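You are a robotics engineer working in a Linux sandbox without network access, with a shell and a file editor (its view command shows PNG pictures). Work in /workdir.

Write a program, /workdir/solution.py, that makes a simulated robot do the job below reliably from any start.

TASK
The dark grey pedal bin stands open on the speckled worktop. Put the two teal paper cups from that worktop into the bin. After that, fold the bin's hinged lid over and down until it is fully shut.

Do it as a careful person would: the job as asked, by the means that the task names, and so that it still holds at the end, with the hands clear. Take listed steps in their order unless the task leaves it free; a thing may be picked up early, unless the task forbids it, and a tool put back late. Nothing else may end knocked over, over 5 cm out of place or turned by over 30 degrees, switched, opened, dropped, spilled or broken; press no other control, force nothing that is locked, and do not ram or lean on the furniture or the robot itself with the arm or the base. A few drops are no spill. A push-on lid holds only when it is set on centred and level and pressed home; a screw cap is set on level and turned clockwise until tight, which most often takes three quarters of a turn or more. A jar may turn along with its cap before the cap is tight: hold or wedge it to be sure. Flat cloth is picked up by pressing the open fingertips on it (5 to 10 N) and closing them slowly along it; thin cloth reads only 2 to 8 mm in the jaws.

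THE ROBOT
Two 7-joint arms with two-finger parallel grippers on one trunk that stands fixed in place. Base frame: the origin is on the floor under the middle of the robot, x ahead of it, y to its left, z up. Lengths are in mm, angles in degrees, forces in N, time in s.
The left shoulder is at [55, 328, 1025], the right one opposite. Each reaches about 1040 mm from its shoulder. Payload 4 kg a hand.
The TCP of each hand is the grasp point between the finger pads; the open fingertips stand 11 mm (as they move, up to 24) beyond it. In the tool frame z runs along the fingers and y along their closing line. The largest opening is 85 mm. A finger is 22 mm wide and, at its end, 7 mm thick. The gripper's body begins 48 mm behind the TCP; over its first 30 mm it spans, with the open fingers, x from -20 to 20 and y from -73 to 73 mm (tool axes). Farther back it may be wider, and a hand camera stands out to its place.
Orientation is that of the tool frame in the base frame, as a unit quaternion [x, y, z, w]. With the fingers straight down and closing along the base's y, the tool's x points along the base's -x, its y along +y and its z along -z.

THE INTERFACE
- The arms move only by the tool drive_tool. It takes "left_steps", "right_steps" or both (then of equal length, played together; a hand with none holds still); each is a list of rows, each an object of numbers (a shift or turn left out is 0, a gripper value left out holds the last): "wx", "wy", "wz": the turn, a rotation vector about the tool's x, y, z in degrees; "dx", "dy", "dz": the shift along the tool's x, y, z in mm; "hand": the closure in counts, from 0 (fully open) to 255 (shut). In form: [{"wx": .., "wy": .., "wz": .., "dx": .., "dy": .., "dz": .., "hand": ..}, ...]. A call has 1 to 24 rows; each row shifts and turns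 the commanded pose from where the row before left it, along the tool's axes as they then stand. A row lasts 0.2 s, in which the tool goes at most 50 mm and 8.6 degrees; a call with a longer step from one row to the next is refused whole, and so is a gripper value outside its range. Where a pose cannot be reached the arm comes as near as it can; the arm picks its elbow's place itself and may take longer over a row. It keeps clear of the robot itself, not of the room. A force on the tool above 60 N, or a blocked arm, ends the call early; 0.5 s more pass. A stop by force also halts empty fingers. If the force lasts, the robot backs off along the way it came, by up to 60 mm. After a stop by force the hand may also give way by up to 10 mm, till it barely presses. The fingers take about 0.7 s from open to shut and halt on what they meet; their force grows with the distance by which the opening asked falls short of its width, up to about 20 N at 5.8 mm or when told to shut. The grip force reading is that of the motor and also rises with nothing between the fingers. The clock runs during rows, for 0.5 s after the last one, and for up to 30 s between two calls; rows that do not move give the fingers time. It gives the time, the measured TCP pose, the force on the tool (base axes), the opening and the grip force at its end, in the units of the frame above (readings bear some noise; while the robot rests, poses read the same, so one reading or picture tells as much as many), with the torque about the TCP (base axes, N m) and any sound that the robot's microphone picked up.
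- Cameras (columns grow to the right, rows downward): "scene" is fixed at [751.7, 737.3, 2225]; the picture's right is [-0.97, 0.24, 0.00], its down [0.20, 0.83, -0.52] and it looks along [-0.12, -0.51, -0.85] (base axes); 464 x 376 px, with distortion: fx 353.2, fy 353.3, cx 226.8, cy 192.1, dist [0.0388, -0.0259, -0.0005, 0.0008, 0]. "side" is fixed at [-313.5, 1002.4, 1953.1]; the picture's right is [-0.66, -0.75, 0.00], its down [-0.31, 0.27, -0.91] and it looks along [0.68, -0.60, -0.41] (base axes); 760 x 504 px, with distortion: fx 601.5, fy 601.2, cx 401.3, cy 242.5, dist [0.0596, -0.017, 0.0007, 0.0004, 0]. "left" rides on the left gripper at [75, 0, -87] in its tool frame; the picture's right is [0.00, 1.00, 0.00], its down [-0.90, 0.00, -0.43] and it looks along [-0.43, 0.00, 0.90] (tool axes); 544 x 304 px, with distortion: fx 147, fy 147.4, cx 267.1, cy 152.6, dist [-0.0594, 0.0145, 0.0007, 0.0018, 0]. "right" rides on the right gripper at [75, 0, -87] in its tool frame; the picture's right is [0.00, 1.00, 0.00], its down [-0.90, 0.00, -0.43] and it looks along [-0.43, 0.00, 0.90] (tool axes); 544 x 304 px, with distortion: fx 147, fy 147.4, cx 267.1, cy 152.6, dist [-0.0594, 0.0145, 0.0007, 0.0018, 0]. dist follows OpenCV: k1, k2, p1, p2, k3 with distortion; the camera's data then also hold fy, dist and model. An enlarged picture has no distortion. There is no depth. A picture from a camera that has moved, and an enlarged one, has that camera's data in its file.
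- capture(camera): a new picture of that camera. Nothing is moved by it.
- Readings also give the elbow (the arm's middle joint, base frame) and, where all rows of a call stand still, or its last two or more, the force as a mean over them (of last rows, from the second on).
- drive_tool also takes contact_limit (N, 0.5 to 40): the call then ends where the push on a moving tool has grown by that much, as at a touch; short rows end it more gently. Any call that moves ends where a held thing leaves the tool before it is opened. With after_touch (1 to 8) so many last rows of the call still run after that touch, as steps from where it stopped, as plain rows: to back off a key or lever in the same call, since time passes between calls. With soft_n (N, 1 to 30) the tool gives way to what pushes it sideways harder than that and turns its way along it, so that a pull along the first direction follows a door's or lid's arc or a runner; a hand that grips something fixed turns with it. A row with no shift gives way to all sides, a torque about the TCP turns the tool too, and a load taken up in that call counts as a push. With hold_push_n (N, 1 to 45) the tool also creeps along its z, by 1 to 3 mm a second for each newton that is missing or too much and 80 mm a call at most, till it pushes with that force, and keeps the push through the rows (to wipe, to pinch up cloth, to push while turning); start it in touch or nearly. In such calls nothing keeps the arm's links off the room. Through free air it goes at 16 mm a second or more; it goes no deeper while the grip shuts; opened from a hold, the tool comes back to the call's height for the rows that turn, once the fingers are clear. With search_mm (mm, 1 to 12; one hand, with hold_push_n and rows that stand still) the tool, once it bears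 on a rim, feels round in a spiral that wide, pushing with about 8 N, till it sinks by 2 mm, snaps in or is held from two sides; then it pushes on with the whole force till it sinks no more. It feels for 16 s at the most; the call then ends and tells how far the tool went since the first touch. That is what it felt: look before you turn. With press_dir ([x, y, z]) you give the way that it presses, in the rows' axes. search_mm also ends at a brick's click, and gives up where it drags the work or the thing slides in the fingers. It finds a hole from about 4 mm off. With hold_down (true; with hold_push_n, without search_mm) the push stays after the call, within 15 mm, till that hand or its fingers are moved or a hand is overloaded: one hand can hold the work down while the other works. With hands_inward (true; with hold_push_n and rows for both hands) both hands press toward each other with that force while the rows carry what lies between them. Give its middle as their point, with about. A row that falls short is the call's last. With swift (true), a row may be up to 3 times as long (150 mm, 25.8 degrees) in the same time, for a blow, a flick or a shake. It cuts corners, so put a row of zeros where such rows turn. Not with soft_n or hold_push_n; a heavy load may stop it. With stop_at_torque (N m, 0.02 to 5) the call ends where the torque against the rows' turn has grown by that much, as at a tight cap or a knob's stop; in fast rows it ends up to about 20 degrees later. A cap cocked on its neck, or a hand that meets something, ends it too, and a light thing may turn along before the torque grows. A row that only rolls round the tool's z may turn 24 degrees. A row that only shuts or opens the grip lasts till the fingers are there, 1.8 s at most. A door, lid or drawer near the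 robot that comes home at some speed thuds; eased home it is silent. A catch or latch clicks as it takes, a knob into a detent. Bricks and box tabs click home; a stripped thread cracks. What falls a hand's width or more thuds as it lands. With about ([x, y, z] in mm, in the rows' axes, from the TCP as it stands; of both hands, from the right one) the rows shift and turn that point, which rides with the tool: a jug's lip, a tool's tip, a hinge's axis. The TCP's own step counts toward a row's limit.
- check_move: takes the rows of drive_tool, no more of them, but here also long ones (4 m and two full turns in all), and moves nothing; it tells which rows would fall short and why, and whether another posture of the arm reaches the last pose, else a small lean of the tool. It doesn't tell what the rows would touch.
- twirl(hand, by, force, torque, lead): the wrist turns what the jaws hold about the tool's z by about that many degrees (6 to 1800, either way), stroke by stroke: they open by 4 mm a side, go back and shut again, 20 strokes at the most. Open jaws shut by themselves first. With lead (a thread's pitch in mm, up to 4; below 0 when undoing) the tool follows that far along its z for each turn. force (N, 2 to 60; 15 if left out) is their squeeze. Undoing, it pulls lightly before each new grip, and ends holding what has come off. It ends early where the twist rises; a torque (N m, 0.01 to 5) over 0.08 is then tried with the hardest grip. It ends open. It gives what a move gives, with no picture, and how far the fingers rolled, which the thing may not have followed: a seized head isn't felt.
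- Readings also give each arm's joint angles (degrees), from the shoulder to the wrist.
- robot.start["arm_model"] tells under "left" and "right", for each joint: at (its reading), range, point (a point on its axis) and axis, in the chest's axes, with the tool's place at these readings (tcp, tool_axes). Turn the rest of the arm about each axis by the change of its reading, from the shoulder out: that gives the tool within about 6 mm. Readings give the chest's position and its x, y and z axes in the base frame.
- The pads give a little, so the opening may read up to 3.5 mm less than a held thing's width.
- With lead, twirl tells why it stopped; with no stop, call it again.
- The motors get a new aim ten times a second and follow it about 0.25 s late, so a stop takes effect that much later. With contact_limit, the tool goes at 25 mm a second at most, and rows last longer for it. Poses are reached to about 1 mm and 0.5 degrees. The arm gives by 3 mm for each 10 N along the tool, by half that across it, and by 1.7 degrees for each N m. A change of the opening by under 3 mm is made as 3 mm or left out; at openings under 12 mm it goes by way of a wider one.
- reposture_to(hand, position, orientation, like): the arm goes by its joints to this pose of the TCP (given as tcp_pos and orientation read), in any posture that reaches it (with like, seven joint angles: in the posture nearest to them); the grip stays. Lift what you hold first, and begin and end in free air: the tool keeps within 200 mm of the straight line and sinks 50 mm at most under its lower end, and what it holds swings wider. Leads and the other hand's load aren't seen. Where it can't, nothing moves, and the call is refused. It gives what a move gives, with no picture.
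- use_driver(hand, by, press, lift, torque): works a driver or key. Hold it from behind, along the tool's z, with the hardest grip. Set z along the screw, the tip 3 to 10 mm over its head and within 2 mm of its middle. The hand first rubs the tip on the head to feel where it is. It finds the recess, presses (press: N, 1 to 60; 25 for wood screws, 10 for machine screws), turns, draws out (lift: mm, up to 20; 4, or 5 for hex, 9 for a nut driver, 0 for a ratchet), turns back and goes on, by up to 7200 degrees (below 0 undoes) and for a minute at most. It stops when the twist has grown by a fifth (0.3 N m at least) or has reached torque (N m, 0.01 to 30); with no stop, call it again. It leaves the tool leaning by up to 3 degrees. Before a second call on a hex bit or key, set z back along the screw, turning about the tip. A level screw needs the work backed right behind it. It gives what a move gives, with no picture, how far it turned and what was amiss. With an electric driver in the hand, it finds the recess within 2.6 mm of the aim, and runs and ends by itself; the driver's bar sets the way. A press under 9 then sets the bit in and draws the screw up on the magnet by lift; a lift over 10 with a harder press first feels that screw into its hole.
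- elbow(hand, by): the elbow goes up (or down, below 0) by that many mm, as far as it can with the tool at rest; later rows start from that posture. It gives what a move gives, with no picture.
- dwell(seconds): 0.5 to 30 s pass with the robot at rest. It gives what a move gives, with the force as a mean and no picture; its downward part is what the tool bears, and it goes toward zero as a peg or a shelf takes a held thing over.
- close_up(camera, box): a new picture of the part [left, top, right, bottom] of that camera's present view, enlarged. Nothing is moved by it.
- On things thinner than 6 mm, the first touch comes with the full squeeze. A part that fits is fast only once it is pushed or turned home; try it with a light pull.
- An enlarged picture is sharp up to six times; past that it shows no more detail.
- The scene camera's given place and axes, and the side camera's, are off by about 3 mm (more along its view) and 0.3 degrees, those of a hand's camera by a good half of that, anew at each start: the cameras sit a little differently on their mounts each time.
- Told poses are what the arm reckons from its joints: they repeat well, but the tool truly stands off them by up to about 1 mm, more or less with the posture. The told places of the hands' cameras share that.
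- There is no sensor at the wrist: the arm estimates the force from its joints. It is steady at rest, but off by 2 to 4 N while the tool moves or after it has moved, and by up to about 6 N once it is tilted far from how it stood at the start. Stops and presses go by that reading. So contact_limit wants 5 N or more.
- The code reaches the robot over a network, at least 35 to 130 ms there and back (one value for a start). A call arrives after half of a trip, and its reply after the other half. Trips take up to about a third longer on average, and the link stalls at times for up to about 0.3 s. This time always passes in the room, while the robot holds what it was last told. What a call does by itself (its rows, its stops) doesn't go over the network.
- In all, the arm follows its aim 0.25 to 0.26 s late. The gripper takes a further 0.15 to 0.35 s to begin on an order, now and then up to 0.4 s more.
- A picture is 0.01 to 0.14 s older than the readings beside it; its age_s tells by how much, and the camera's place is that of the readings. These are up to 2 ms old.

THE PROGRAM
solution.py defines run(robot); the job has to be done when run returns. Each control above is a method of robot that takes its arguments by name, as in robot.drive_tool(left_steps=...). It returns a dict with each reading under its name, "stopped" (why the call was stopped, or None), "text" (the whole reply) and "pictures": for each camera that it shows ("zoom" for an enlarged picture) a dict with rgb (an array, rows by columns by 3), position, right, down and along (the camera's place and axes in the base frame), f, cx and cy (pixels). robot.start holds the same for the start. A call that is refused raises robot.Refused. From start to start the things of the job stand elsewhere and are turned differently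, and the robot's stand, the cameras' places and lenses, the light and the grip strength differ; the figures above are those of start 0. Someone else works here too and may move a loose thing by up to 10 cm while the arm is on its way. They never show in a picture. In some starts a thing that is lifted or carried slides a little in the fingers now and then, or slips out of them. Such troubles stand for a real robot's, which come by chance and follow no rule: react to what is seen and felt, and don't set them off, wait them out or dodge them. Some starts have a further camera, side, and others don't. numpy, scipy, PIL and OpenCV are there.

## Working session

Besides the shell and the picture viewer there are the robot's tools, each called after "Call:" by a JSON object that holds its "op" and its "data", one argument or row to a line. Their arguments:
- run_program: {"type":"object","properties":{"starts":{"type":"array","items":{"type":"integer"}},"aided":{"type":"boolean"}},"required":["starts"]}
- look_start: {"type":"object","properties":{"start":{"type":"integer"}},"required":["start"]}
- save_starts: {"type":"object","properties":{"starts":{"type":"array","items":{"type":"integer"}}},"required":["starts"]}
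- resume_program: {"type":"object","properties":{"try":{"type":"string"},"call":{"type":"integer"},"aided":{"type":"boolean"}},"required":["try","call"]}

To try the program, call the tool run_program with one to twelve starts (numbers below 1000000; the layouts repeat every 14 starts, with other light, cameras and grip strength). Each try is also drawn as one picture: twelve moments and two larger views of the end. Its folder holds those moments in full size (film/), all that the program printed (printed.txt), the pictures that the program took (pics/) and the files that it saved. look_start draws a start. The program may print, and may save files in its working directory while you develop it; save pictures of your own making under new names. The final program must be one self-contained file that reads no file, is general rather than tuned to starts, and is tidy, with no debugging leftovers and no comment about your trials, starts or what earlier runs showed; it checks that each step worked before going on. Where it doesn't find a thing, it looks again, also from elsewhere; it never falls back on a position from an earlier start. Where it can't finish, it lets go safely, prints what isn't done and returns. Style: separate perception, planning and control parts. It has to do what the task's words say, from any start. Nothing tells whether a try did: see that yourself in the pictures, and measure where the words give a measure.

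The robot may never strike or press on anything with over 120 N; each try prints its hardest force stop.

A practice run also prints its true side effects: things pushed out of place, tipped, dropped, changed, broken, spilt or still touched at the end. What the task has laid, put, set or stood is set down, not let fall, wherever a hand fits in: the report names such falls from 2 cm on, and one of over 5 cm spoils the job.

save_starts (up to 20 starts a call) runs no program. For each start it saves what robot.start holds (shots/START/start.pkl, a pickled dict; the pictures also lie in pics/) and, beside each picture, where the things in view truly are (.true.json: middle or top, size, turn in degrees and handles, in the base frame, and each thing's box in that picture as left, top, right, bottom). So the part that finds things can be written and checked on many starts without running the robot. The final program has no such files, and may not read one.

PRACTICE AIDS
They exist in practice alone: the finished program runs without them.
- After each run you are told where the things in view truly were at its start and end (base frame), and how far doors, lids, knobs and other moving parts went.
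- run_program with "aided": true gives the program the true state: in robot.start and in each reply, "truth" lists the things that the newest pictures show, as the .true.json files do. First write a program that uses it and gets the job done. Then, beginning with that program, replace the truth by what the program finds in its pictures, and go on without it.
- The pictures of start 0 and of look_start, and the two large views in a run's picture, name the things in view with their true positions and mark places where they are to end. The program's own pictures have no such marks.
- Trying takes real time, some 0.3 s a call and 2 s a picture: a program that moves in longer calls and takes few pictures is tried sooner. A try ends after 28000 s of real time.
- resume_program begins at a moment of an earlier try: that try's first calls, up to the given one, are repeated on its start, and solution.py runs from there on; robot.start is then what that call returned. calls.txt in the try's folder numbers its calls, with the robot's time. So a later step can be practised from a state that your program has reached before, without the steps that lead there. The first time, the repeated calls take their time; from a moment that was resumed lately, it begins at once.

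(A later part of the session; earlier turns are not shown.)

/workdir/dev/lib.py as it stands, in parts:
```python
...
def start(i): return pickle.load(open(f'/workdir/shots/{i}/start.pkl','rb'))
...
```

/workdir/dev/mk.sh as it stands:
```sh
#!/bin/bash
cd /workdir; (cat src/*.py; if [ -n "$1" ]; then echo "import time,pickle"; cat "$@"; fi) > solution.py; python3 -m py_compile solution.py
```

View /workdir/runs/062_start4200/film.png

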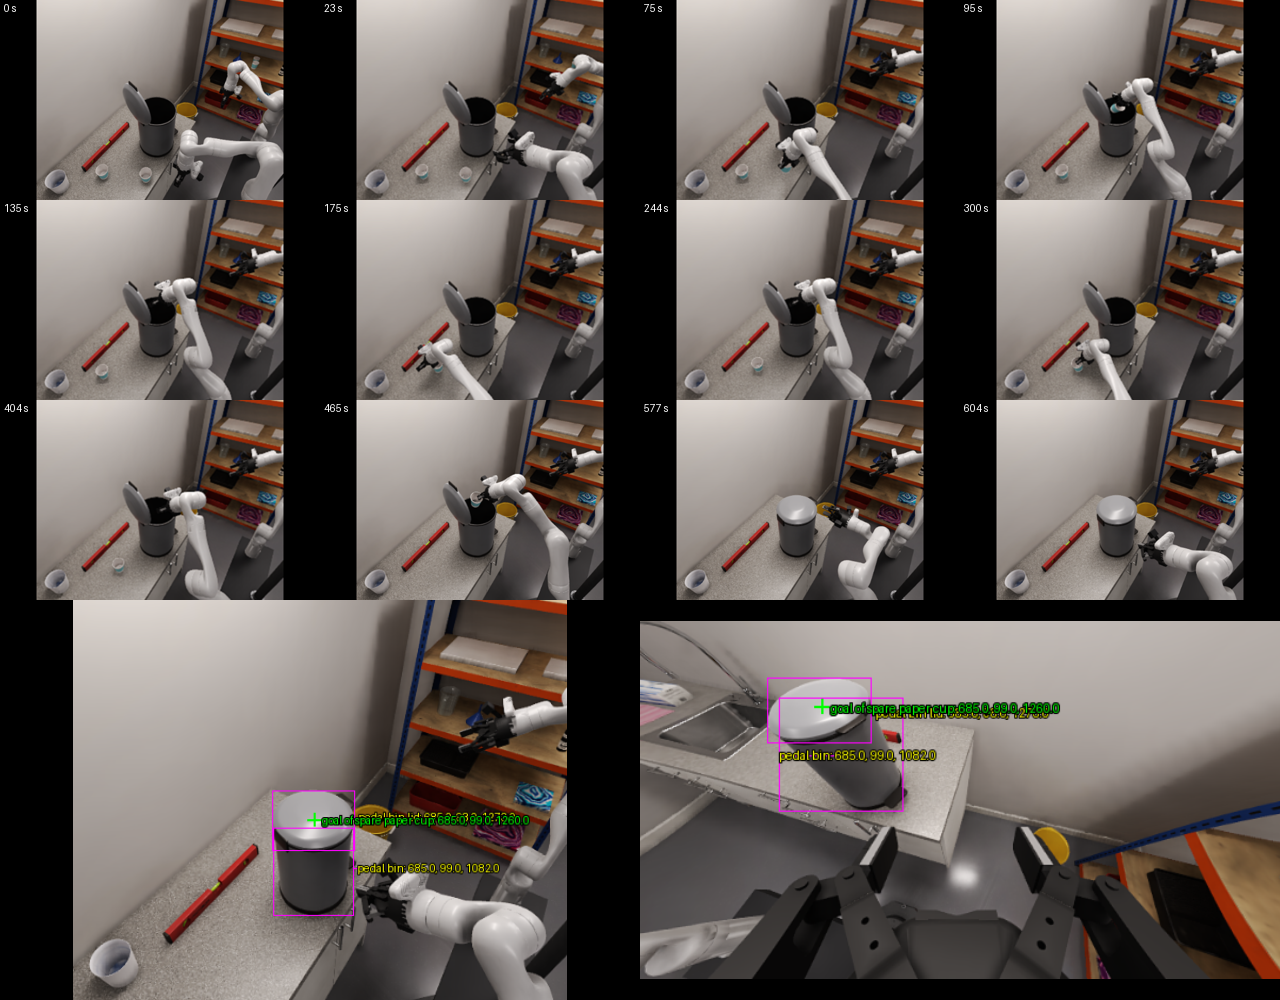

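View /workdir/runs/062_start4204/film.png

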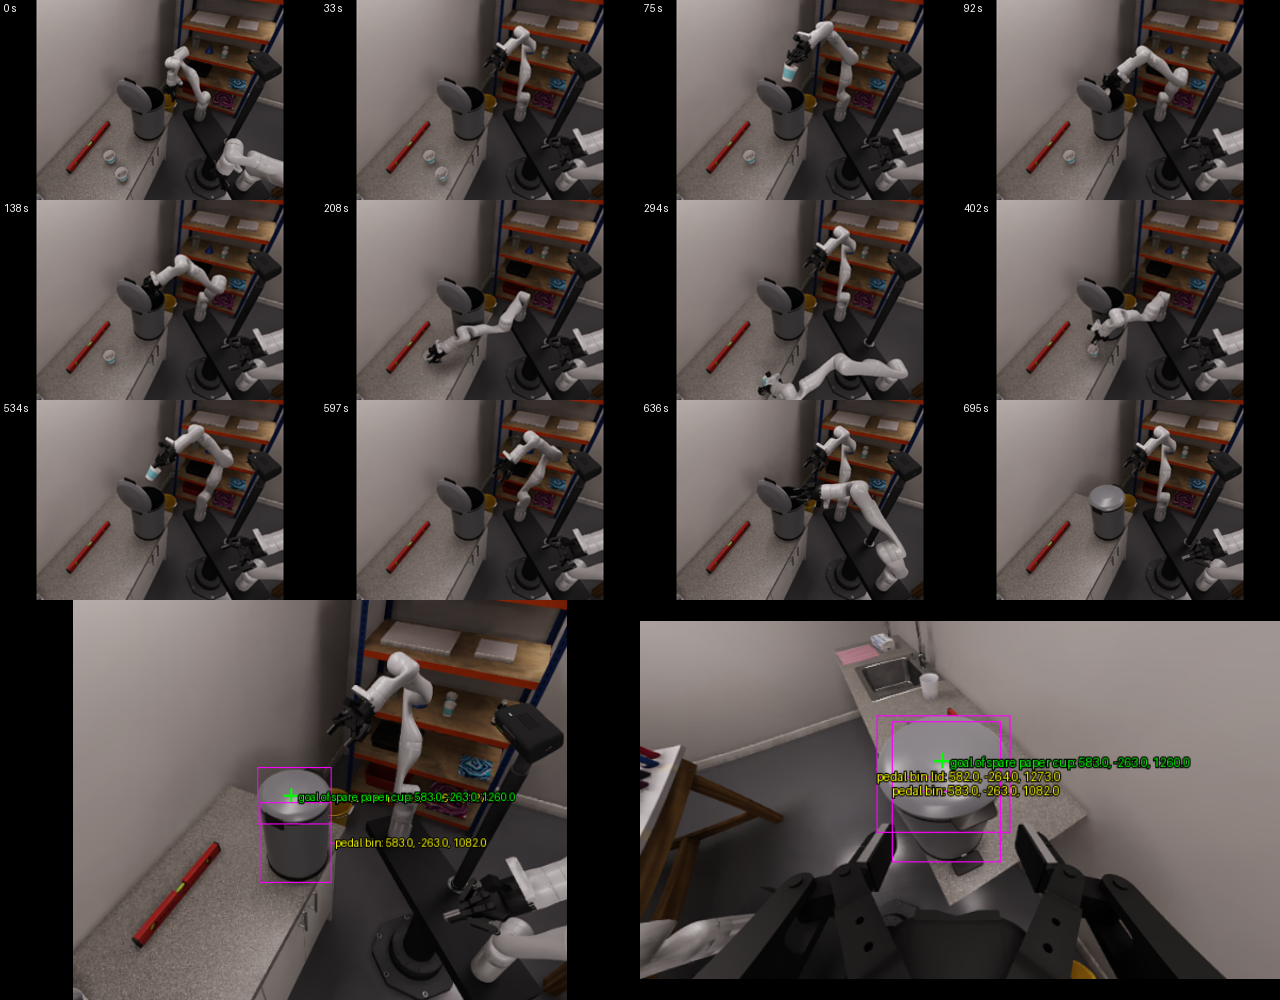

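```bash
cd /workdir; for s in 4200 4203 4204 4206; do echo == $s; grep -n -B3 -A2 "left the tool" runs/062_start$s/calls.txt | cut -c1-220; done; head -5 runs/062_start4200/calls.txt | cut -c1-250
```

```text
== 4200
== 4203
== 4204
== 4206
1 1.5 s reposture_to
2 2.9 s reposture_to
3 4.5 s reposture_to
4 6.3 s reposture_to
5 8.2 s reposture_to
```

Call:
{"op": "run_program", "data": {
  "starts": [4207,4208,4209,4210,4211,4212,4213]
}}

```text
start 4207: the program ran to its end; ended at 450 s after 260 calls; force stops 0; side effects: none; picture: runs/063_start4207/film.png
truly, at the start (base frame, mm): spare paper cup middle [665.0, 331.0, 949.0], turned -64.0 degrees; pedal bin middle [643.0, -186.0, 1082.0], turned 5.0 degrees; spare paper cup middle [936.0, 306.0, 949.0], turned 71.0 degrees; pedal bin lid middle [631.0, -39.0, 1384.0], turned to 94.0 degrees (shut 0.0, open 94.0); pedal middle [655.0, -335.0, 949.0], turned to -0.0 degrees (shut 0.0, open 6.0)
truly, at the end (base frame, mm): spare paper cup middle [628.0, -151.0, 964.0], turned -164.0 degrees; pedal bin middle [643.0, -186.0, 1082.0], turned 5.0 degrees; spare paper cup middle [688.0, -229.0, 973.0], turned 19.0 degrees; pedal bin lid middle [643.0, -187.0, 1273.0], turned to -0.0 degrees (shut 0.0, open 94.0)
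truly, parts that move: pedal bin lid turns from 0 (shut) to 94 (open) degrees: 94 at the start, -0 to 94 on the way, -0 at the end; pedal turns from 0 (shut) to 6 (open) degrees: -0 at the start, -0 to -0 on the way, -0 at the end; top right studio unit drawer slides from 0 (shut) to 475 (open) mm: 0 at the start, 0 to 0 on the way, 0 at the end; second right studio unit drawer slides from 0 (shut) to 475 (open) mm: 0 at the start, 0 to 0 on the way, 0 at the end
Trouble: the cup is no longer as it was.
Done: both cups are in the bin and its lid is shut.

start 4208: the program ran to its end; ended at 391 s after 225 calls; force stops 0; side effects: none; picture: runs/063_start4208/film.png
truly, at the start (base frame, mm): spare paper cup middle [838.0, 302.0, 949.0], turned -82.0 degrees; pedal bin middle [671.0, -275.0, 1082.0], turned -168.0 degrees; spare paper cup middle [665.0, 345.0, 949.0], turned 158.0 degrees; pedal bin lid middle [702.0, -420.0, 1384.0], turned to 94.0 degrees (shut 0.0, open 94.0); pedal middle [640.0, -128.0, 949.0], turned to -0.0 degrees (shut 0.0, open 6.0)
truly, at the end (base frame, mm): spare paper cup middle [695.0, -229.0, 973.0], turned -103.0 degrees; pedal bin middle [671.0, -275.0, 1082.0], turned -168.0 degrees; spare paper cup middle [654.0, -327.0, 964.0], turned 160.0 degrees; pedal bin lid middle [671.0, -274.0, 1273.0], turned to -0.0 degrees (shut 0.0, open 94.0)
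truly, parts that move: pedal bin lid turns from 0 (shut) to 94 (open) degrees: 94 at the start, -0 to 94 on the way, -0 at the end; pedal turns from 0 (shut) to 6 (open) degrees: -0 at the start, -0 to -0 on the way, -0 at the end; top right studio unit drawer slides from 0 (shut) to 475 (open) mm: 0 at the start, 0 to 0 on the way, 0 at the end; second right studio unit drawer slides from 0 (shut) to 475 (open) mm: 0 at the start, 0 to 0 on the way, 0 at the end
Done: both cups are in the bin and its lid is shut.

start 4209: the program ran to its end; ended at 426 s after 244 calls; force stops 0; side effects: none; picture: runs/063_start4209/film.png
truly, at the start (base frame, mm): spare paper cup middle [649.0, 667.0, 949.0], turned -117.0 degrees; pedal bin middle [680.0, 130.0, 1082.0], turned -11.0 degrees; spare paper cup middle [653.0, 433.0, 949.0], turned 78.0 degrees; pedal bin lid middle [707.0, 275.0, 1384.0], turned to 94.0 degrees (shut 0.0, open 94.0)
truly, at the end (base frame, mm): spare paper cup middle [624.0, 121.0, 973.0], turned 144.0 degrees; pedal bin middle [680.0, 130.0, 1082.0], turned -11.0 degrees; spare paper cup middle [709.0, 100.0, 973.0], turned 32.0 degrees; pedal bin lid middle [680.0, 129.0, 1273.0], turned to -0.0 degrees (shut 0.0, open 94.0)
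truly, parts that move: pedal bin lid turns from 0 (shut) to 94 (open) degrees: 94 at the start, -0 to 94 on the way, -0 at the end; pedal turns from 0 (shut) to 6 (open) degrees: -0 at the start, -0 to -0 on the way, -0 at the end; top right studio unit drawer slides from 0 (shut) to 475 (open) mm: 0 at the start, 0 to 0 on the way, 0 at the end; second right studio unit drawer slides from 0 (shut) to 475 (open) mm: 0 at the start, 0 to 0 on the way, 0 at the end
Trouble: the cup is no longer as it was.
Trouble: the left arm stopped: stopped in row 9 (left hand): the held thing left the tool; the commanded pose is now the measured one.
Done: both cups are in the bin and its lid is shut.

start 4210: the program ran to its end; ended at 427 s after 245 calls; force stops 0; side effects: none; picture: runs/063_start4210/film.png
truly, at the start (base frame, mm): spare paper cup middle [786.0, 239.0, 949.0], turned 68.0 degrees; pedal bin middle [683.0, -197.0, 1082.0], turned -147.0 degrees; spare paper cup middle [778.0, 73.0, 949.0], turned 48.0 degrees; pedal bin lid middle [764.0, -321.0, 1384.0], turned to 94.0 degrees (shut 0.0, open 94.0); pedal middle [601.0, -71.0, 949.0], turned to -0.0 degrees (shut 0.0, open 6.0)
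truly, at the end (base frame, mm): spare paper cup middle [681.0, -135.0, 973.0], turned 20.0 degrees; pedal bin middle [683.0, -197.0, 1082.0], turned -147.0 degrees; spare paper cup middle [712.0, -220.0, 973.0], turned 28.0 degrees; pedal bin lid middle [682.0, -196.0, 1273.0], turned to -0.0 degrees (shut 0.0, open 94.0)
truly, parts that move: pedal bin lid turns from 0 (shut) to 94 (open) degrees: 94 at the start, -0 to 94 on the way, -0 at the end; pedal turns from 0 (shut) to 6 (open) degrees: -0 at the start, -0 to -0 on the way, -0 at the end; top right studio unit drawer slides from 0 (shut) to 475 (open) mm: 0 at the start, 0 to 0 on the way, 0 at the end; second right studio unit drawer slides from 0 (shut) to 475 (open) mm: 0 at the start, 0 to 0 on the way, 0 at the end
Trouble: the cup is no longer as it was.
Done: both cups are in the bin and its lid is shut.

start 4211: the program ran to its end; ended at 579 s after 338 calls; force stops 0; side effects: none; picture: runs/063_start4211/film.png
truly, at the start (base frame, mm): spare paper cup middle [845.0, 292.0, 949.0], turned -80.0 degrees; pedal bin middle [673.0, -117.0, 1082.0], turned 0.0 degrees; spare paper cup middle [817.0, 127.0, 949.0], turned -1.0 degrees; pedal bin lid middle [672.0, 31.0, 1384.0], turned to 94.0 degrees (shut 0.0, open 94.0); pedal middle [674.0, -267.0, 949.0], turned to -0.0 degrees (shut 0.0, open 6.0)
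truly, at the end (base frame, mm): spare paper cup middle [711.0, -149.0, 973.0], turned -134.0 degrees; pedal bin middle [673.0, -117.0, 1082.0], turned 0.0 degrees; spare paper cup middle [656.0, -60.0, 973.0], turned 25.0 degrees; pedal bin lid middle [673.0, -118.0, 1273.0], turned to -0.0 degrees (shut 0.0, open 94.0)
truly, parts that move: pedal bin lid turns from 0 (shut) to 94 (open) degrees: 94 at the start, -0 to 94 on the way, -0 at the end; pedal turns from 0 (shut) to 6 (open) degrees: -0 at the start, -0 to -0 on the way, -0 at the end; top right studio unit drawer slides from 0 (shut) to 475 (open) mm: 0 at the start, 0 to 0 on the way, 0 at the end; second right studio unit drawer slides from 0 (shut) to 475 (open) mm: 0 at the start, 0 to 0 on the way, 0 at the end; left studio unit cupboard door turns from 0 (shut) to 94 (open) degrees: 0 at the start, 0 to 0 on the way, 0 at the end
Trouble: the right arm stopped: stopped (right hand): the held thing left the tool; the commanded pose is now the measured one.
Done: both cups are in the bin and its lid is shut.

start 4212: the program ran to its end; ended at 374 s after 203 calls; force stops 0; side effects: none; picture: runs/063_start4212/film.png
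truly, at the start (base frame, mm): spare paper cup middle [452.0, 155.0, 949.0], turned 89.0 degrees; pedal bin middle [604.0, -316.0, 1082.0], turned -91.0 degrees; spare paper cup middle [563.0, 59.0, 949.0], turned -117.0 degrees; pedal bin lid middle [752.0, -320.0, 1384.0], turned to 94.0 degrees (shut 0.0, open 94.0); pedal middle [454.0, -312.0, 949.0], turned to -0.0 degrees (shut 0.0, open 6.0)
truly, at the end (base frame, mm): spare paper cup middle [589.0, -256.0, 973.0], turned 49.0 degrees; pedal bin middle [604.0, -316.0, 1082.0], turned -91.0 degrees; spare paper cup middle [628.0, -349.0, 973.0], turned -158.0 degrees; pedal bin lid middle [603.0, -316.0, 1273.0], turned to -0.0 degrees (shut 0.0, open 94.0)
truly, parts that move: pedal bin lid turns from 0 (shut) to 94 (open) degrees: 94 at the start, -0 to 94 on the way, -0 at the end; pedal turns from 0 (shut) to 6 (open) degrees: -0 at the start, -0 to -0 on the way, -0 at the end; top right studio unit drawer slides from 0 (shut) to 475 (open) mm: 0 at the start, 0 to 0 on the way, 0 at the end; second right studio unit drawer slides from 0 (shut) to 475 (open) mm: 0 at the start, 0 to 0 on the way, 0 at the end
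Trouble: the cup is no longer as it was.
Done: both cups are in the bin and its lid is shut.

start 4213: the program ran to its end; ended at 379 s after 206 calls; force stops 0; side effects: none; picture: runs/063_start4213/film.png
truly, at the start (base frame, mm): spare paper cup middle [535.0, -212.0, 949.0], turned 61.0 degrees; pedal bin middle [610.0, -542.0, 1082.0], turned 144.0 degrees; spare paper cup middle [828.0, -46.0, 949.0], turned 143.0 degrees; pedal bin lid middle [524.0, -662.0, 1384.0], turned to 94.0 degrees (shut 0.0, open 94.0); pedal middle [697.0, -420.0, 949.0], turned to -0.0 degrees (shut 0.0, open 6.0)
truly, at the end (base frame, mm): spare paper cup middle [610.0, -512.0, 973.0], turned 85.0 degrees; pedal bin middle [610.0, -542.0, 1082.0], turned 145.0 degrees; spare paper cup middle [613.0, -600.0, 973.0], turned 66.0 degrees; pedal bin lid middle [611.0, -541.0, 1273.0], turned to -0.0 degrees (shut 0.0, open 94.0)
truly, parts that move: pedal bin lid turns from 0 (shut) to 94 (open) degrees: 94 at the start, -0 to 94 on the way, -0 at the end; pedal turns from 0 (shut) to 6 (open) degrees: -0 at the start, -0 to -0 on the way, -0 at the end; top right studio unit drawer slides from 0 (shut) to 475 (open) mm: 0 at the start, 0 to 0 on the way, 0 at the end; second right studio unit drawer slides from 0 (shut) to 475 (open) mm: 0 at the start, 0 to 0 on the way, 0 at the end
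Done: both cups are in the bin and its lid is shut.
```

```bash
cd /workdir; cmp solution.py dev/final_046.py && echo same; ls runs | tail -14; for d in runs/06[23]_start42*; do echo "== $d: $(grep -c 'left the tool' $d/printed.txt) left-tool, $(grep -c 'slipped out' $d/printed.txt) slipped, $(grep -c 'no longer' $d/printed.txt) moved"; done
python3 - <<'E'
from PIL import Image
import glob
fs=sorted(glob.glob('runs/06[23]_start42*/film.png'))
W,H=320,250
m=Image.new('RGB',(W*5,H*3))
from PIL import ImageDraw
for k,f in enumerate(fs):
    im=Image.open(f).convert('RGB').crop((60,600,580,1000)).resize((W,H))
    ImageDraw.Draw(im).text((4,4),f.split('start')[1][:4],fill=(255,255,0))
    m.paste(im,((k%5)*W,(k//5)*H))
m.save('dev/ends_046.png')
E
```

```text
same
062_start4200
062_start4201
062_start4202
062_start4203
062_start4204
062_start4205
062_start4206
063_start4207
063_start4208
063_start4209
063_start4210
063_start4211
063_start4212
063_start4213
== runs/062_start4200: 3 left-tool, 0 slipped, 1 moved
== runs/062_start4201: 0 left-tool, 0 slipped, 0 moved
== runs/062_start4202: 0 left-tool, 0 slipped, 1 moved
== runs/062_start4203: 1 left-tool, 0 slipped, 0 moved
== runs/062_start4204: 2 left-tool, 0 slipped, 1 moved
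== runs/062_start4205: 0 left-tool, 0 slipped, 0 moved
== runs/062_start4206: 1 left-tool, 1 slipped, 0 moved
== runs/063_start4207: 0 left-tool, 0 slipped, 1 moved
== runs/063_start4208: 0 left-tool, 0 slipped, 0 moved
== runs/063_start4209: 1 left-tool, 0 slipped, 1 moved
== runs/063_start4210: 0 left-tool, 0 slipped, 1 moved
== runs/063_start4211: 1 left-tool, 0 slipped, 0 moved
== runs/063_start4212: 0 left-tool, 0 slipped, 1 moved
== runs/063_start4213: 0 left-tool, 0 slipped, 0 moved
```

View /workdir/dev/ends_046.png

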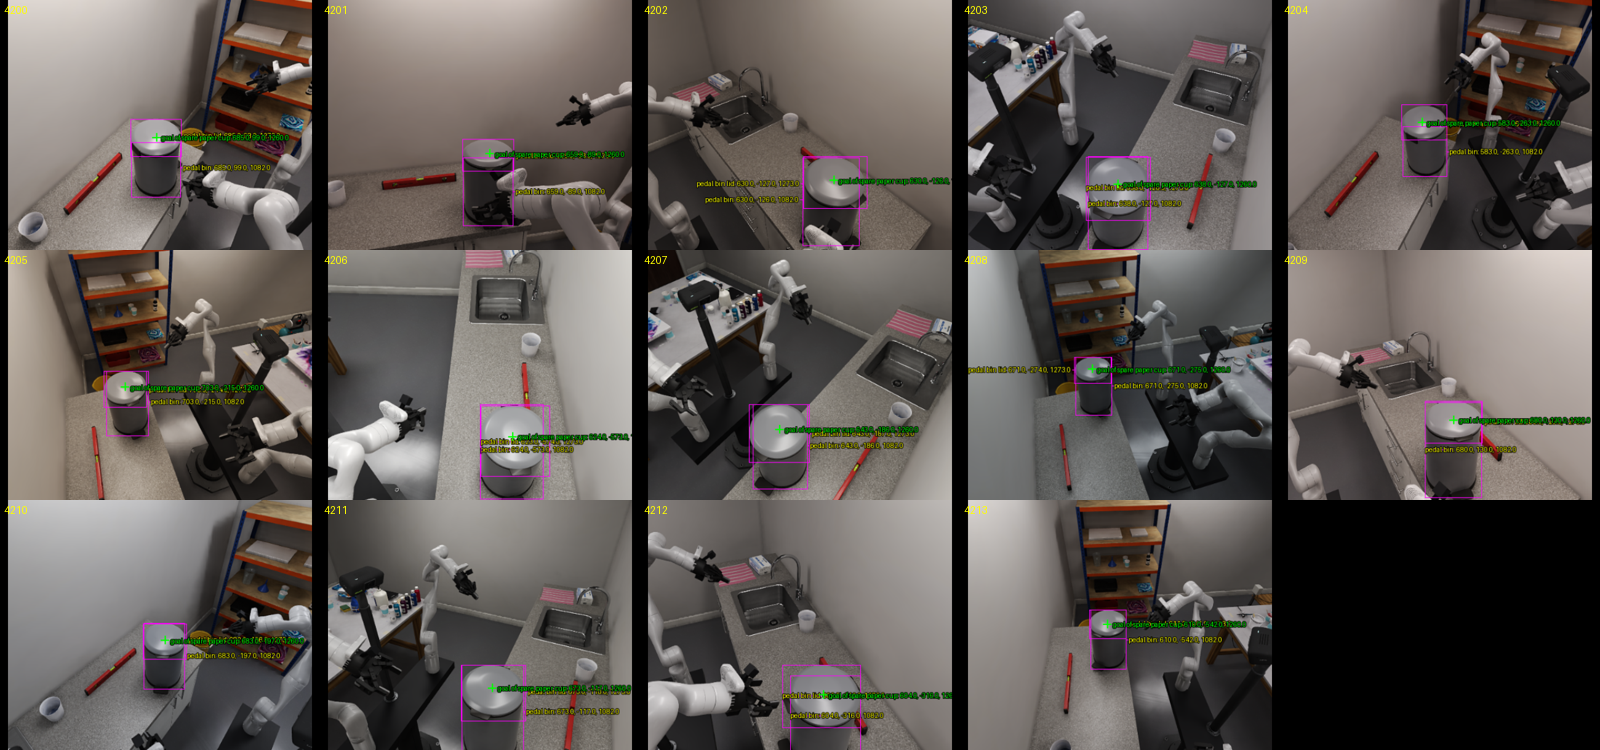

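```bash
cd /workdir; for d in runs/06[23]_start42*; do echo "$d side pictures: $(ls $d/pics | grep -c side)"; done; awk '{printf "%s:%s:%s ", $1,$2,$4}' runs/062_start4206/calls.txt | fold -w 220; echo; ls runs/062_start4206
```

```text
runs/062_start4200 side pictures: 26
runs/062_start4201 side pictures: 24
runs/062_start4202 side pictures: 26
runs/062_start4203 side pictures: 22
runs/062_start4204 side pictures: 26
runs/062_start4205 side pictures: 18
runs/062_start4206 side pictures: 22
runs/063_start4207 side pictures: 22
runs/063_start4208 side pictures: 20
runs/063_start4209 side pictures: 22
runs/063_start4210 side pictures: 22
runs/063_start4211 side pictures: 24
runs/063_start4212 side pictures: 20
runs/063_start4213 side pictures: 18
1:1.9:reposture_to 2:4.0:reposture_to 3:6.0:reposture_to 4:8.1:reposture_to 5:10.3:reposture_to 6:12.3:reposture_to 7:13.3:reposture_to 8:14.9:reposture_to 9:16.5:reposture_to 10:18.5:reposture_to 11:20.5:reposture_to 12
:22.4:reposture_to 13:24.4:reposture_to 14:26.1:reposture_to 15:26.1:capture 16:26.2:capture 17:26.3:capture 18:26.4:capture 19:28.7:close_up 20:28.8:close_up 21:28.9:close_up 22:31.1:close_up 23:31.2:close_up 24:31.3:cl
ose_up 25:32.9:close_up 26:33.0:close_up 27:33.1:close_up 28:49.6:reposture_to 29:51.5:reposture_to 30:53.4:reposture_to 31:55.0:reposture_to 32:56.6:reposture_to 33:56.6:capture 34:56.7:close_up 35:60.8:drive_tool 36:60
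.8:capture 37:60.9:close_up 38:63.4:drive_tool 39:66.0:drive_tool 40:67.3:drive_tool 41:70.5:drive_tool 42:70.5:capture 43:70.6:close_up 44:73.0:reposture_to 45:74.6:reposture_to 46:76.4:reposture_to 47:78.0:reposture_to
 48:79.7:reposture_to 49:81.6:reposture_to 50:83.7:reposture_to 51:83.8:capture 52:83.9:capture 53:84.1:capture 54:84.1:capture 55:88.0:capture 56:88.0:close_up 57:89.5:reposture_to 58:90.2:reposture_to 59:95.6:drive_too
l 60:101.0:drive_tool 61:106.4:drive_tool 62:109.3:drive_tool 63:110.9:drive_tool 64:112.1:drive_tool 65:117.5:drive_tool 66:122.8:drive_tool 67:124.4:drive_tool 68:125.7:reposture_to 69:125.8:capture 70:126.0:close_up 7
1:130.7:reposture_to 72:132.7:reposture_to 73:133.7:reposture_to 74:133.8:capture 75:133.9:capture 76:133.9:capture 77:134.0:capture 78:136.4:close_up 79:136.5:close_up 80:136.6:close_up 81:138.6:close_up 82:138.6:close_
up 83:138.7:close_up 84:155.2:reposture_to 85:157.2:reposture_to 86:159.3:reposture_to 87:160.9:reposture_to 88:162.1:reposture_to 89:162.1:capture 90:162.2:close_up 91:166.7:drive_tool 92:166.9:capture 93:167.0:close_up
 94:169.3:drive_tool 95:171.7:drive_tool 96:173.0:drive_tool 97:176.2:drive_tool 98:176.3:capture 99:176.3:close_up 100:178.7:reposture_to 101:180.0:drive_tool 102:181.6:drive_tool 103:183.2:reposture_to 104:184.6:repost
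ure_to 105:185.6:reposture_to 106:187.3:reposture_to 107:188.5:reposture_to 108:191.2:reposture_to 109:192.2:reposture_to 110:192.2:capture 111:192.3:close_up 112:199.7:reposture_to 113:201.6:reposture_to 114:203.4:repos
ture_to 115:205.5:reposture_to 116:206.8:reposture_to 117:206.9:capture 118:206.9:capture 119:207.0:capture 120:207.1:capture 121:209.3:close_up 122:209.3:close_up 123:209.4:close_up 124:211.7:close_up 125:211.8:close_up
 126:211.8:close_up 127:225.4:reposture_to 128:227.4:reposture_to 129:229.0:reposture_to 130:230.3:reposture_to 131:231.5:reposture_to 132:231.6:capture 133:231.6:close_up 134:236.1:drive_tool 135:236.2:capture 136:236.2
:close_up 137:239.0:drive_tool 138:241.4:drive_tool 139:242.5:drive_tool 140:245.7:drive_tool 141:246.9:drive_tool 142:248.5:drive_tool 143:250.3:reposture_to 144:251.7:reposture_to 145:253.1:reposture_to 146:254.1:repos
ture_to 147:255.1:reposture_to 148:256.3:reposture_to 149:257.4:reposture_to 150:257.5:capture 151:257.6:close_up 152:264.8:reposture_to 153:266.7:reposture_to 154:267.9:reposture_to 155:268.1:capture 156:268.1:capture 1
57:268.2:capture 158:268.3:capture 159:271.7:close_up 160:271.7:close_up 161:271.8:close_up 162:274.0:close_up 163:274.1:close_up 164:274.2:close_up 165:291.3:reposture_to 166:293.3:reposture_to 167:295.2:reposture_to 16
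8:297.3:reposture_to 169:297.3:capture 170:297.4:close_up 171:301.7:drive_tool 172:301.7:capture 173:301.8:close_up 174:304.9:drive_tool 175:307.3:drive_tool 176:308.5:drive_tool 177:311.6:drive_tool 178:311.7:capture 17
9:311.8:close_up 180:314.6:reposture_to 181:316.4:reposture_to 182:318.0:reposture_to 183:320.1:reposture_to 184:321.7:reposture_to 185:323.2:reposture_to 186:324.7:reposture_to 187:326.2:reposture_to 188:328.1:reposture
_to 189:329.3:reposture_to 190:329.3:capture 191:329.4:capture 192:329.5:capture 193:329.5:capture 194:332.4:capture 195:332.5:close_up 196:334.3:reposture_to 197:335.2:reposture_to 198:335.9:reposture_to 199:341.3:drive
_tool 200:346.7:drive_tool 201:352.0:drive_tool 202:354.0:drive_tool 203:355.9:drive_tool 204:357.1:drive_tool 205:362.5:drive_tool 206:367.8:drive_tool 207:368.6:drive_tool 208:370.2:drive_tool 209:371.2:reposture_to 21
0:372.5:reposture_to 211:372.6:capture 212:372.6:close_up 213:380.8:reposture_to 214:382.8:reposture_to 215:384.8:reposture_to 216:386.8:reposture_to 217:387.9:reposture_to 218:387.9:capture 219:388.0:capture 220:388.1:c
apture 221:388.2:capture 222:405.5:drive_tool 223:407.6:reposture_to 224:409.3:reposture_to 225:409.4:capture 226:409.4:capture 227:409.5:capture 228:409.6:capture 229:418.7:drive_tool 230:424.1:drive_tool 231:429.6:driv
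e_tool 232:435.1:drive_tool 233:435.9:drive_tool 234:436.0:capture 235:436.1:capture 236:436.1:capture 237:436.2:capture 238:441.1:drive_tool 239:443.1:reposture_to 240:445.2:reposture_to 241:447.2:reposture_to 242:448.6
:reposture_to 243:452.6:drive_tool 244:454.8:drive_tool 245:456.8:reposture_to 246:458.6:reposture_to 247:459.8:reposture_to 248:459.9:capture 249:460.0:capture 250:460.0:capture 251:460.1:capture 
calls.txt
film
film.png
pics
printed.txt
solution.py
```

View /workdir/runs/062_start4206/film.png

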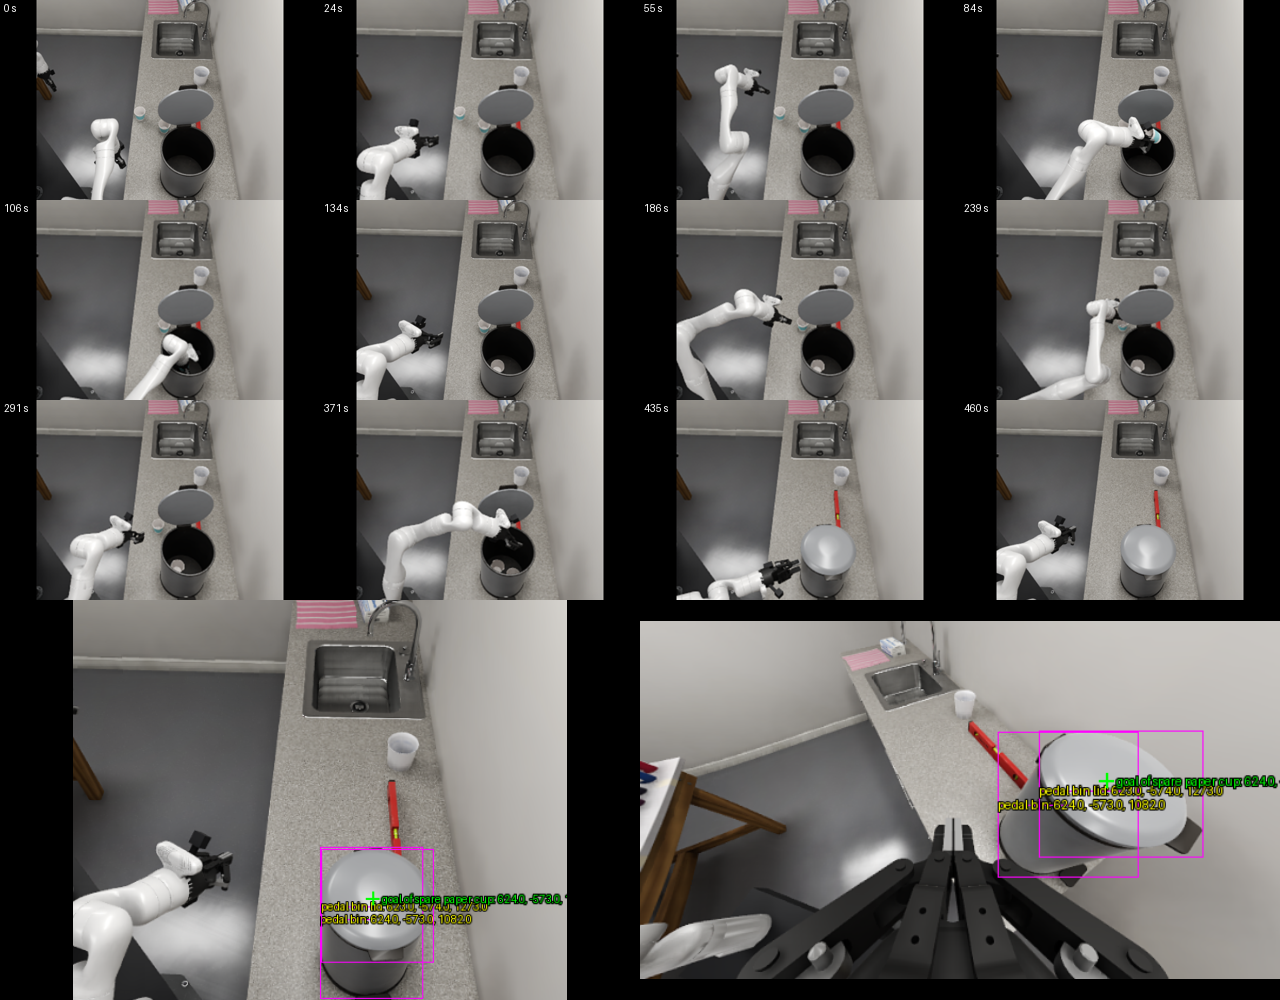

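```bash
cd /workdir; cat > dev/noside.py <<'E'

_run = run
def run(robot):
    robot.start["pictures"].pop("side", None)
    assert "side" not in robot.start["pictures"]
    _run(robot)
E
dev/mk.sh dev/noside.py; tail -8 solution.py
```

```text
        job.give_up()
import time,pickle

_run = run
def run(robot):
    robot.start["pictures"].pop("side", None)
    assert "side" not in robot.start["pictures"]
    _run(robot)
```

Call:
{"op": "run_program", "data": {
  "starts": [4900,4902,4904,4906,4908,4910,4912]
}}

```text
start 4900: the program ran to its end; ended at 469 s after 222 calls; force stops 0; side effects: none; picture: runs/064_start4900/film.png
truly, at the start (base frame, mm): spare paper cup middle [593.0, 364.0, 949.0], turned 87.0 degrees; pedal bin middle [685.0, 99.0, 1082.0], turned -19.0 degrees; spare paper cup middle [831.0, 493.0, 949.0], turned 9.0 degrees; pedal bin lid middle [734.0, 239.0, 1384.0], turned to 94.0 degrees (shut 0.0, open 94.0); pedal middle [636.0, -43.0, 949.0], turned to -0.0 degrees (shut 0.0, open 6.0)
truly, at the end (base frame, mm): spare paper cup middle [702.0, 147.0, 973.0], turned 79.0 degrees; pedal bin middle [685.0, 99.0, 1082.0], turned -19.0 degrees; spare paper cup middle [711.0, 59.0, 973.0], turned -56.0 degrees; pedal bin lid middle [685.0, 98.0, 1273.0], turned to -0.0 degrees (shut 0.0, open 94.0)
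truly, parts that move: pedal bin lid turns from 0 (shut) to 94 (open) degrees: 94 at the start, -0 to 94 on the way, -0 at the end; pedal turns from 0 (shut) to 6 (open) degrees: -0 at the start, -0 to -0 on the way, -0 at the end; top right studio unit drawer slides from 0 (shut) to 475 (open) mm: 0 at the start, 0 to 0 on the way, 0 at the end; second right studio unit drawer slides from 0 (shut) to 475 (open) mm: 0 at the start, 0 to 0 on the way, 0 at the end
Trouble: the cup is no longer as it was.
Trouble: the lid is not where it was.
Done: both cups are in the bin and its lid is shut.

start 4902: the program ran to its end; ended at 867 s after 473 calls; force stops 0; side effects: none; picture: runs/064_start4902/film.png
truly, at the start (base frame, mm): spare paper cup middle [599.0, 459.0, 949.0], turned 108.0 degrees; pedal bin middle [630.0, -126.0, 1082.0], turned 0.0 degrees; spare paper cup middle [945.0, 206.0, 949.0], turned -52.0 degrees; pedal bin lid middle [631.0, 22.0, 1384.0], turned to 94.0 degrees (shut 0.0, open 94.0); pedal middle [629.0, -276.0, 949.0], turned to -0.0 degrees (shut 0.0, open 6.0)
truly, at the end (base frame, mm): spare paper cup middle [634.0, -83.0, 973.0], turned 99.0 degrees; pedal bin middle [630.0, -126.0, 1082.0], turned -1.0 degrees; spare paper cup middle [606.0, -149.0, 973.0], turned 12.0 degrees; pedal bin lid middle [630.0, -127.0, 1273.0], turned to -0.0 degrees (shut 0.0, open 94.0)
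truly, parts that move: pedal bin lid turns from 0 (shut) to 94 (open) degrees: 94 at the start, -0 to 94 on the way, -0 at the end; pedal turns from 0 (shut) to 6 (open) degrees: -0 at the start, -0 to -0 on the way, -0 at the end; top right studio unit drawer slides from 0 (shut) to 475 (open) mm: 0 at the start, 0 to 0 on the way, 0 at the end; second right studio unit drawer slides from 0 (shut) to 475 (open) mm: 0 at the start, 0 to 0 on the way, 0 at the end
Trouble: the cup is no longer as it was.
Trouble: the right arm stopped: stopped (right hand): the held thing left the tool; the commanded pose is now the measured one.
Trouble: the left arm stopped: stopped (left hand): the held thing left the tool; the commanded pose is now the measured one.
Trouble: the left arm stopped: stopped in row 13 (left hand): the held thing left the tool; the commanded pose is now the measured one.
Trouble: the right arm stopped: stopped (right hand): the held thing left the tool; the commanded pose is now the measured one.
Done: both cups are in the bin and its lid is shut.

start 4904: the program ran to its end; ended at 357 s after 199 calls; force stops 0; side effects: none; picture: runs/064_start4904/film.png
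truly, at the start (base frame, mm): spare paper cup middle [921.0, -83.0, 949.0], turned 142.0 degrees; pedal bin middle [583.0, -263.0, 1082.0], turned -50.0 degrees; spare paper cup middle [867.0, 64.0, 949.0], turned -146.0 degrees; pedal bin lid middle [696.0, -168.0, 1384.0], turned to 94.0 degrees (shut 0.0, open 94.0); pedal middle [468.0, -360.0, 949.0], turned to -0.0 degrees (shut 0.0, open 6.0)
truly, at the end (base frame, mm): spare paper cup middle [572.0, -205.0, 964.0], turned 172.0 degrees; pedal bin middle [583.0, -263.0, 1082.0], turned -50.0 degrees; spare paper cup middle [596.0, -315.0, 964.0], turned -35.0 degrees; pedal bin lid middle [582.0, -264.0, 1273.0], turned to -0.0 degrees (shut 0.0, open 94.0)
truly, parts that move: pedal bin lid turns from 0 (shut) to 94 (open) degrees: 94 at the start, -0 to 94 on the way, -0 at the end; pedal turns from 0 (shut) to 6 (open) degrees: -0 at the start, -0 to -0 on the way, -0 at the end; top right studio unit drawer slides from 0 (shut) to 475 (open) mm: 0 at the start, 0 to 0 on the way, 0 at the end
Done: both cups are in the bin and its lid is shut.

start 4906: the program ran to its end; ended at 332 s after 172 calls; force stops 0; side effects: none; picture: runs/064_start4906/film.png
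truly, at the start (base frame, mm): spare paper cup middle [711.0, -107.0, 949.0], turned -144.0 degrees; pedal bin middle [624.0, -573.0, 1082.0], turned -38.0 degrees; spare paper cup middle [760.0, -286.0, 949.0], turned 79.0 degrees; pedal bin lid middle [715.0, -456.0, 1384.0], turned to 94.0 degrees (shut 0.0, open 94.0); pedal middle [531.0, -691.0, 949.0], turned to -0.0 degrees (shut 0.0, open 6.0)
truly, at the end (base frame, mm): spare paper cup middle [635.0, -535.0, 973.0], turned -155.0 degrees; pedal bin middle [624.0, -573.0, 1082.0], turned -38.0 degrees; spare paper cup middle [623.0, -624.0, 973.0], turned 16.0 degrees; pedal bin lid middle [623.0, -574.0, 1273.0], turned to -0.0 degrees (shut 0.0, open 94.0)
truly, parts that move: pedal bin lid turns from 0 (shut) to 94 (open) degrees: 94 at the start, -0 to 94 on the way, -0 at the end; pedal turns from 0 (shut) to 6 (open) degrees: -0 at the start, -0 to -0 on the way, -0 at the end; top right studio unit drawer slides from 0 (shut) to 475 (open) mm: 0 at the start, 0 to 0 on the way, 0 at the end
Done: both cups are in the bin and its lid is shut.

start 4908: the program ran to its end; ended at 577 s after 318 calls; force stops 0; side effects: none; picture: runs/064_start4908/film.png
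truly, at the start (base frame, mm): spare paper cup middle [838.0, 302.0, 949.0], turned -82.0 degrees; pedal bin middle [671.0, -275.0, 1082.0], turned -168.0 degrees; spare paper cup middle [665.0, 345.0, 949.0], turned 158.0 degrees; pedal bin lid middle [702.0, -420.0, 1384.0], turned to 94.0 degrees (shut 0.0, open 94.0); pedal middle [640.0, -128.0, 949.0], turned to -0.0 degrees (shut 0.0, open 6.0)
truly, at the end (base frame, mm): spare paper cup middle [694.0, -246.0, 973.0], turned 19.0 degrees; pedal bin middle [671.0, -275.0, 1082.0], turned -168.0 degrees; spare paper cup middle [657.0, -327.0, 964.0], turned 163.0 degrees; pedal bin lid middle [671.0, -274.0, 1273.0], turned to -0.0 degrees (shut 0.0, open 94.0)
truly, parts that move: pedal bin lid turns from 0 (shut) to 94 (open) degrees: 94 at the start, -0 to 94 on the way, -0 at the end; pedal turns from 0 (shut) to 6 (open) degrees: -0 at the start, -0 to -0 on the way, -0 at the end; top right studio unit drawer slides from 0 (shut) to 475 (open) mm: 0 at the start, 0 to 0 on the way, 0 at the end; second right studio unit drawer slides from 0 (shut) to 475 (open) mm: 0 at the start, 0 to 0 on the way, 0 at the end
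Trouble: the right arm stopped: stopped (right hand): the held thing left the tool; the commanded pose is now the measured one.
Done: both cups are in the bin and its lid is shut.

start 4910: the program ran to its end; ended at 408 s after 219 calls; force stops 0; side effects: none; picture: runs/064_start4910/film.png
truly, at the start (base frame, mm): spare paper cup middle [786.0, 239.0, 949.0], turned 68.0 degrees; pedal bin middle [683.0, -197.0, 1082.0], turned -147.0 degrees; spare paper cup middle [778.0, 73.0, 949.0], turned 48.0 degrees; pedal bin lid middle [764.0, -321.0, 1384.0], turned to 94.0 degrees (shut 0.0, open 94.0); pedal middle [601.0, -71.0, 949.0], turned to -0.0 degrees (shut 0.0, open 6.0)
truly, at the end (base frame, mm): spare paper cup middle [682.0, -248.0, 973.0], turned -48.0 degrees; pedal bin middle [683.0, -197.0, 1082.0], turned -147.0 degrees; spare paper cup middle [687.0, -161.0, 973.0], turned 87.0 degrees; pedal bin lid middle [683.0, -196.0, 1273.0], turned to -0.0 degrees (shut 0.0, open 94.0)
truly, parts that move: pedal bin lid turns from 0 (shut) to 94 (open) degrees: 94 at the start, -0 to 94 on the way, -0 at the end; pedal turns from 0 (shut) to 6 (open) degrees: -0 at the start, -0 to -0 on the way, -0 at the end; top right studio unit drawer slides from 0 (shut) to 475 (open) mm: 0 at the start, 0 to 0 on the way, 0 at the end; second right studio unit drawer slides from 0 (shut) to 475 (open) mm: 0 at the start, 0 to 0 on the way, 0 at the end
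Done: both cups are in the bin and its lid is shut.

start 4912: the program ran to its end; ended at 345 s after 176 calls; force stops 0; side effects: none; picture: runs/064_start4912/film.png
truly, at the start (base frame, mm): spare paper cup middle [452.0, 155.0, 949.0], turned 89.0 degrees; pedal bin middle [604.0, -316.0, 1082.0], turned -91.0 degrees; spare paper cup middle [563.0, 59.0, 949.0], turned -117.0 degrees; pedal bin lid middle [752.0, -320.0, 1384.0], turned to 94.0 degrees (shut 0.0, open 94.0); pedal middle [454.0, -312.0, 949.0], turned to -0.0 degrees (shut 0.0, open 6.0)
truly, at the end (base frame, mm): spare paper cup middle [625.0, -359.0, 973.0], turned 69.0 degrees; pedal bin middle [604.0, -316.0, 1082.0], turned -91.0 degrees; spare paper cup middle [589.0, -268.0, 973.0], turned -128.0 degrees; pedal bin lid middle [603.0, -316.0, 1273.0], turned to -0.0 degrees (shut 0.0, open 94.0)
truly, parts that move: pedal bin lid turns from 0 (shut) to 94 (open) degrees: 94 at the start, -0 to 94 on the way, -0 at the end; pedal turns from 0 (shut) to 6 (open) degrees: -0 at the start, -0 to -0 on the way, -0 at the end; top right studio unit drawer slides from 0 (shut) to 475 (open) mm: 0 at the start, 0 to 0 on the way, 0 at the end; second right studio unit drawer slides from 0 (shut) to 475 (open) mm: 0 at the start, 0 to 0 on the way, 0 at the end
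Done: both cups are in the bin and its lid is shut.
```

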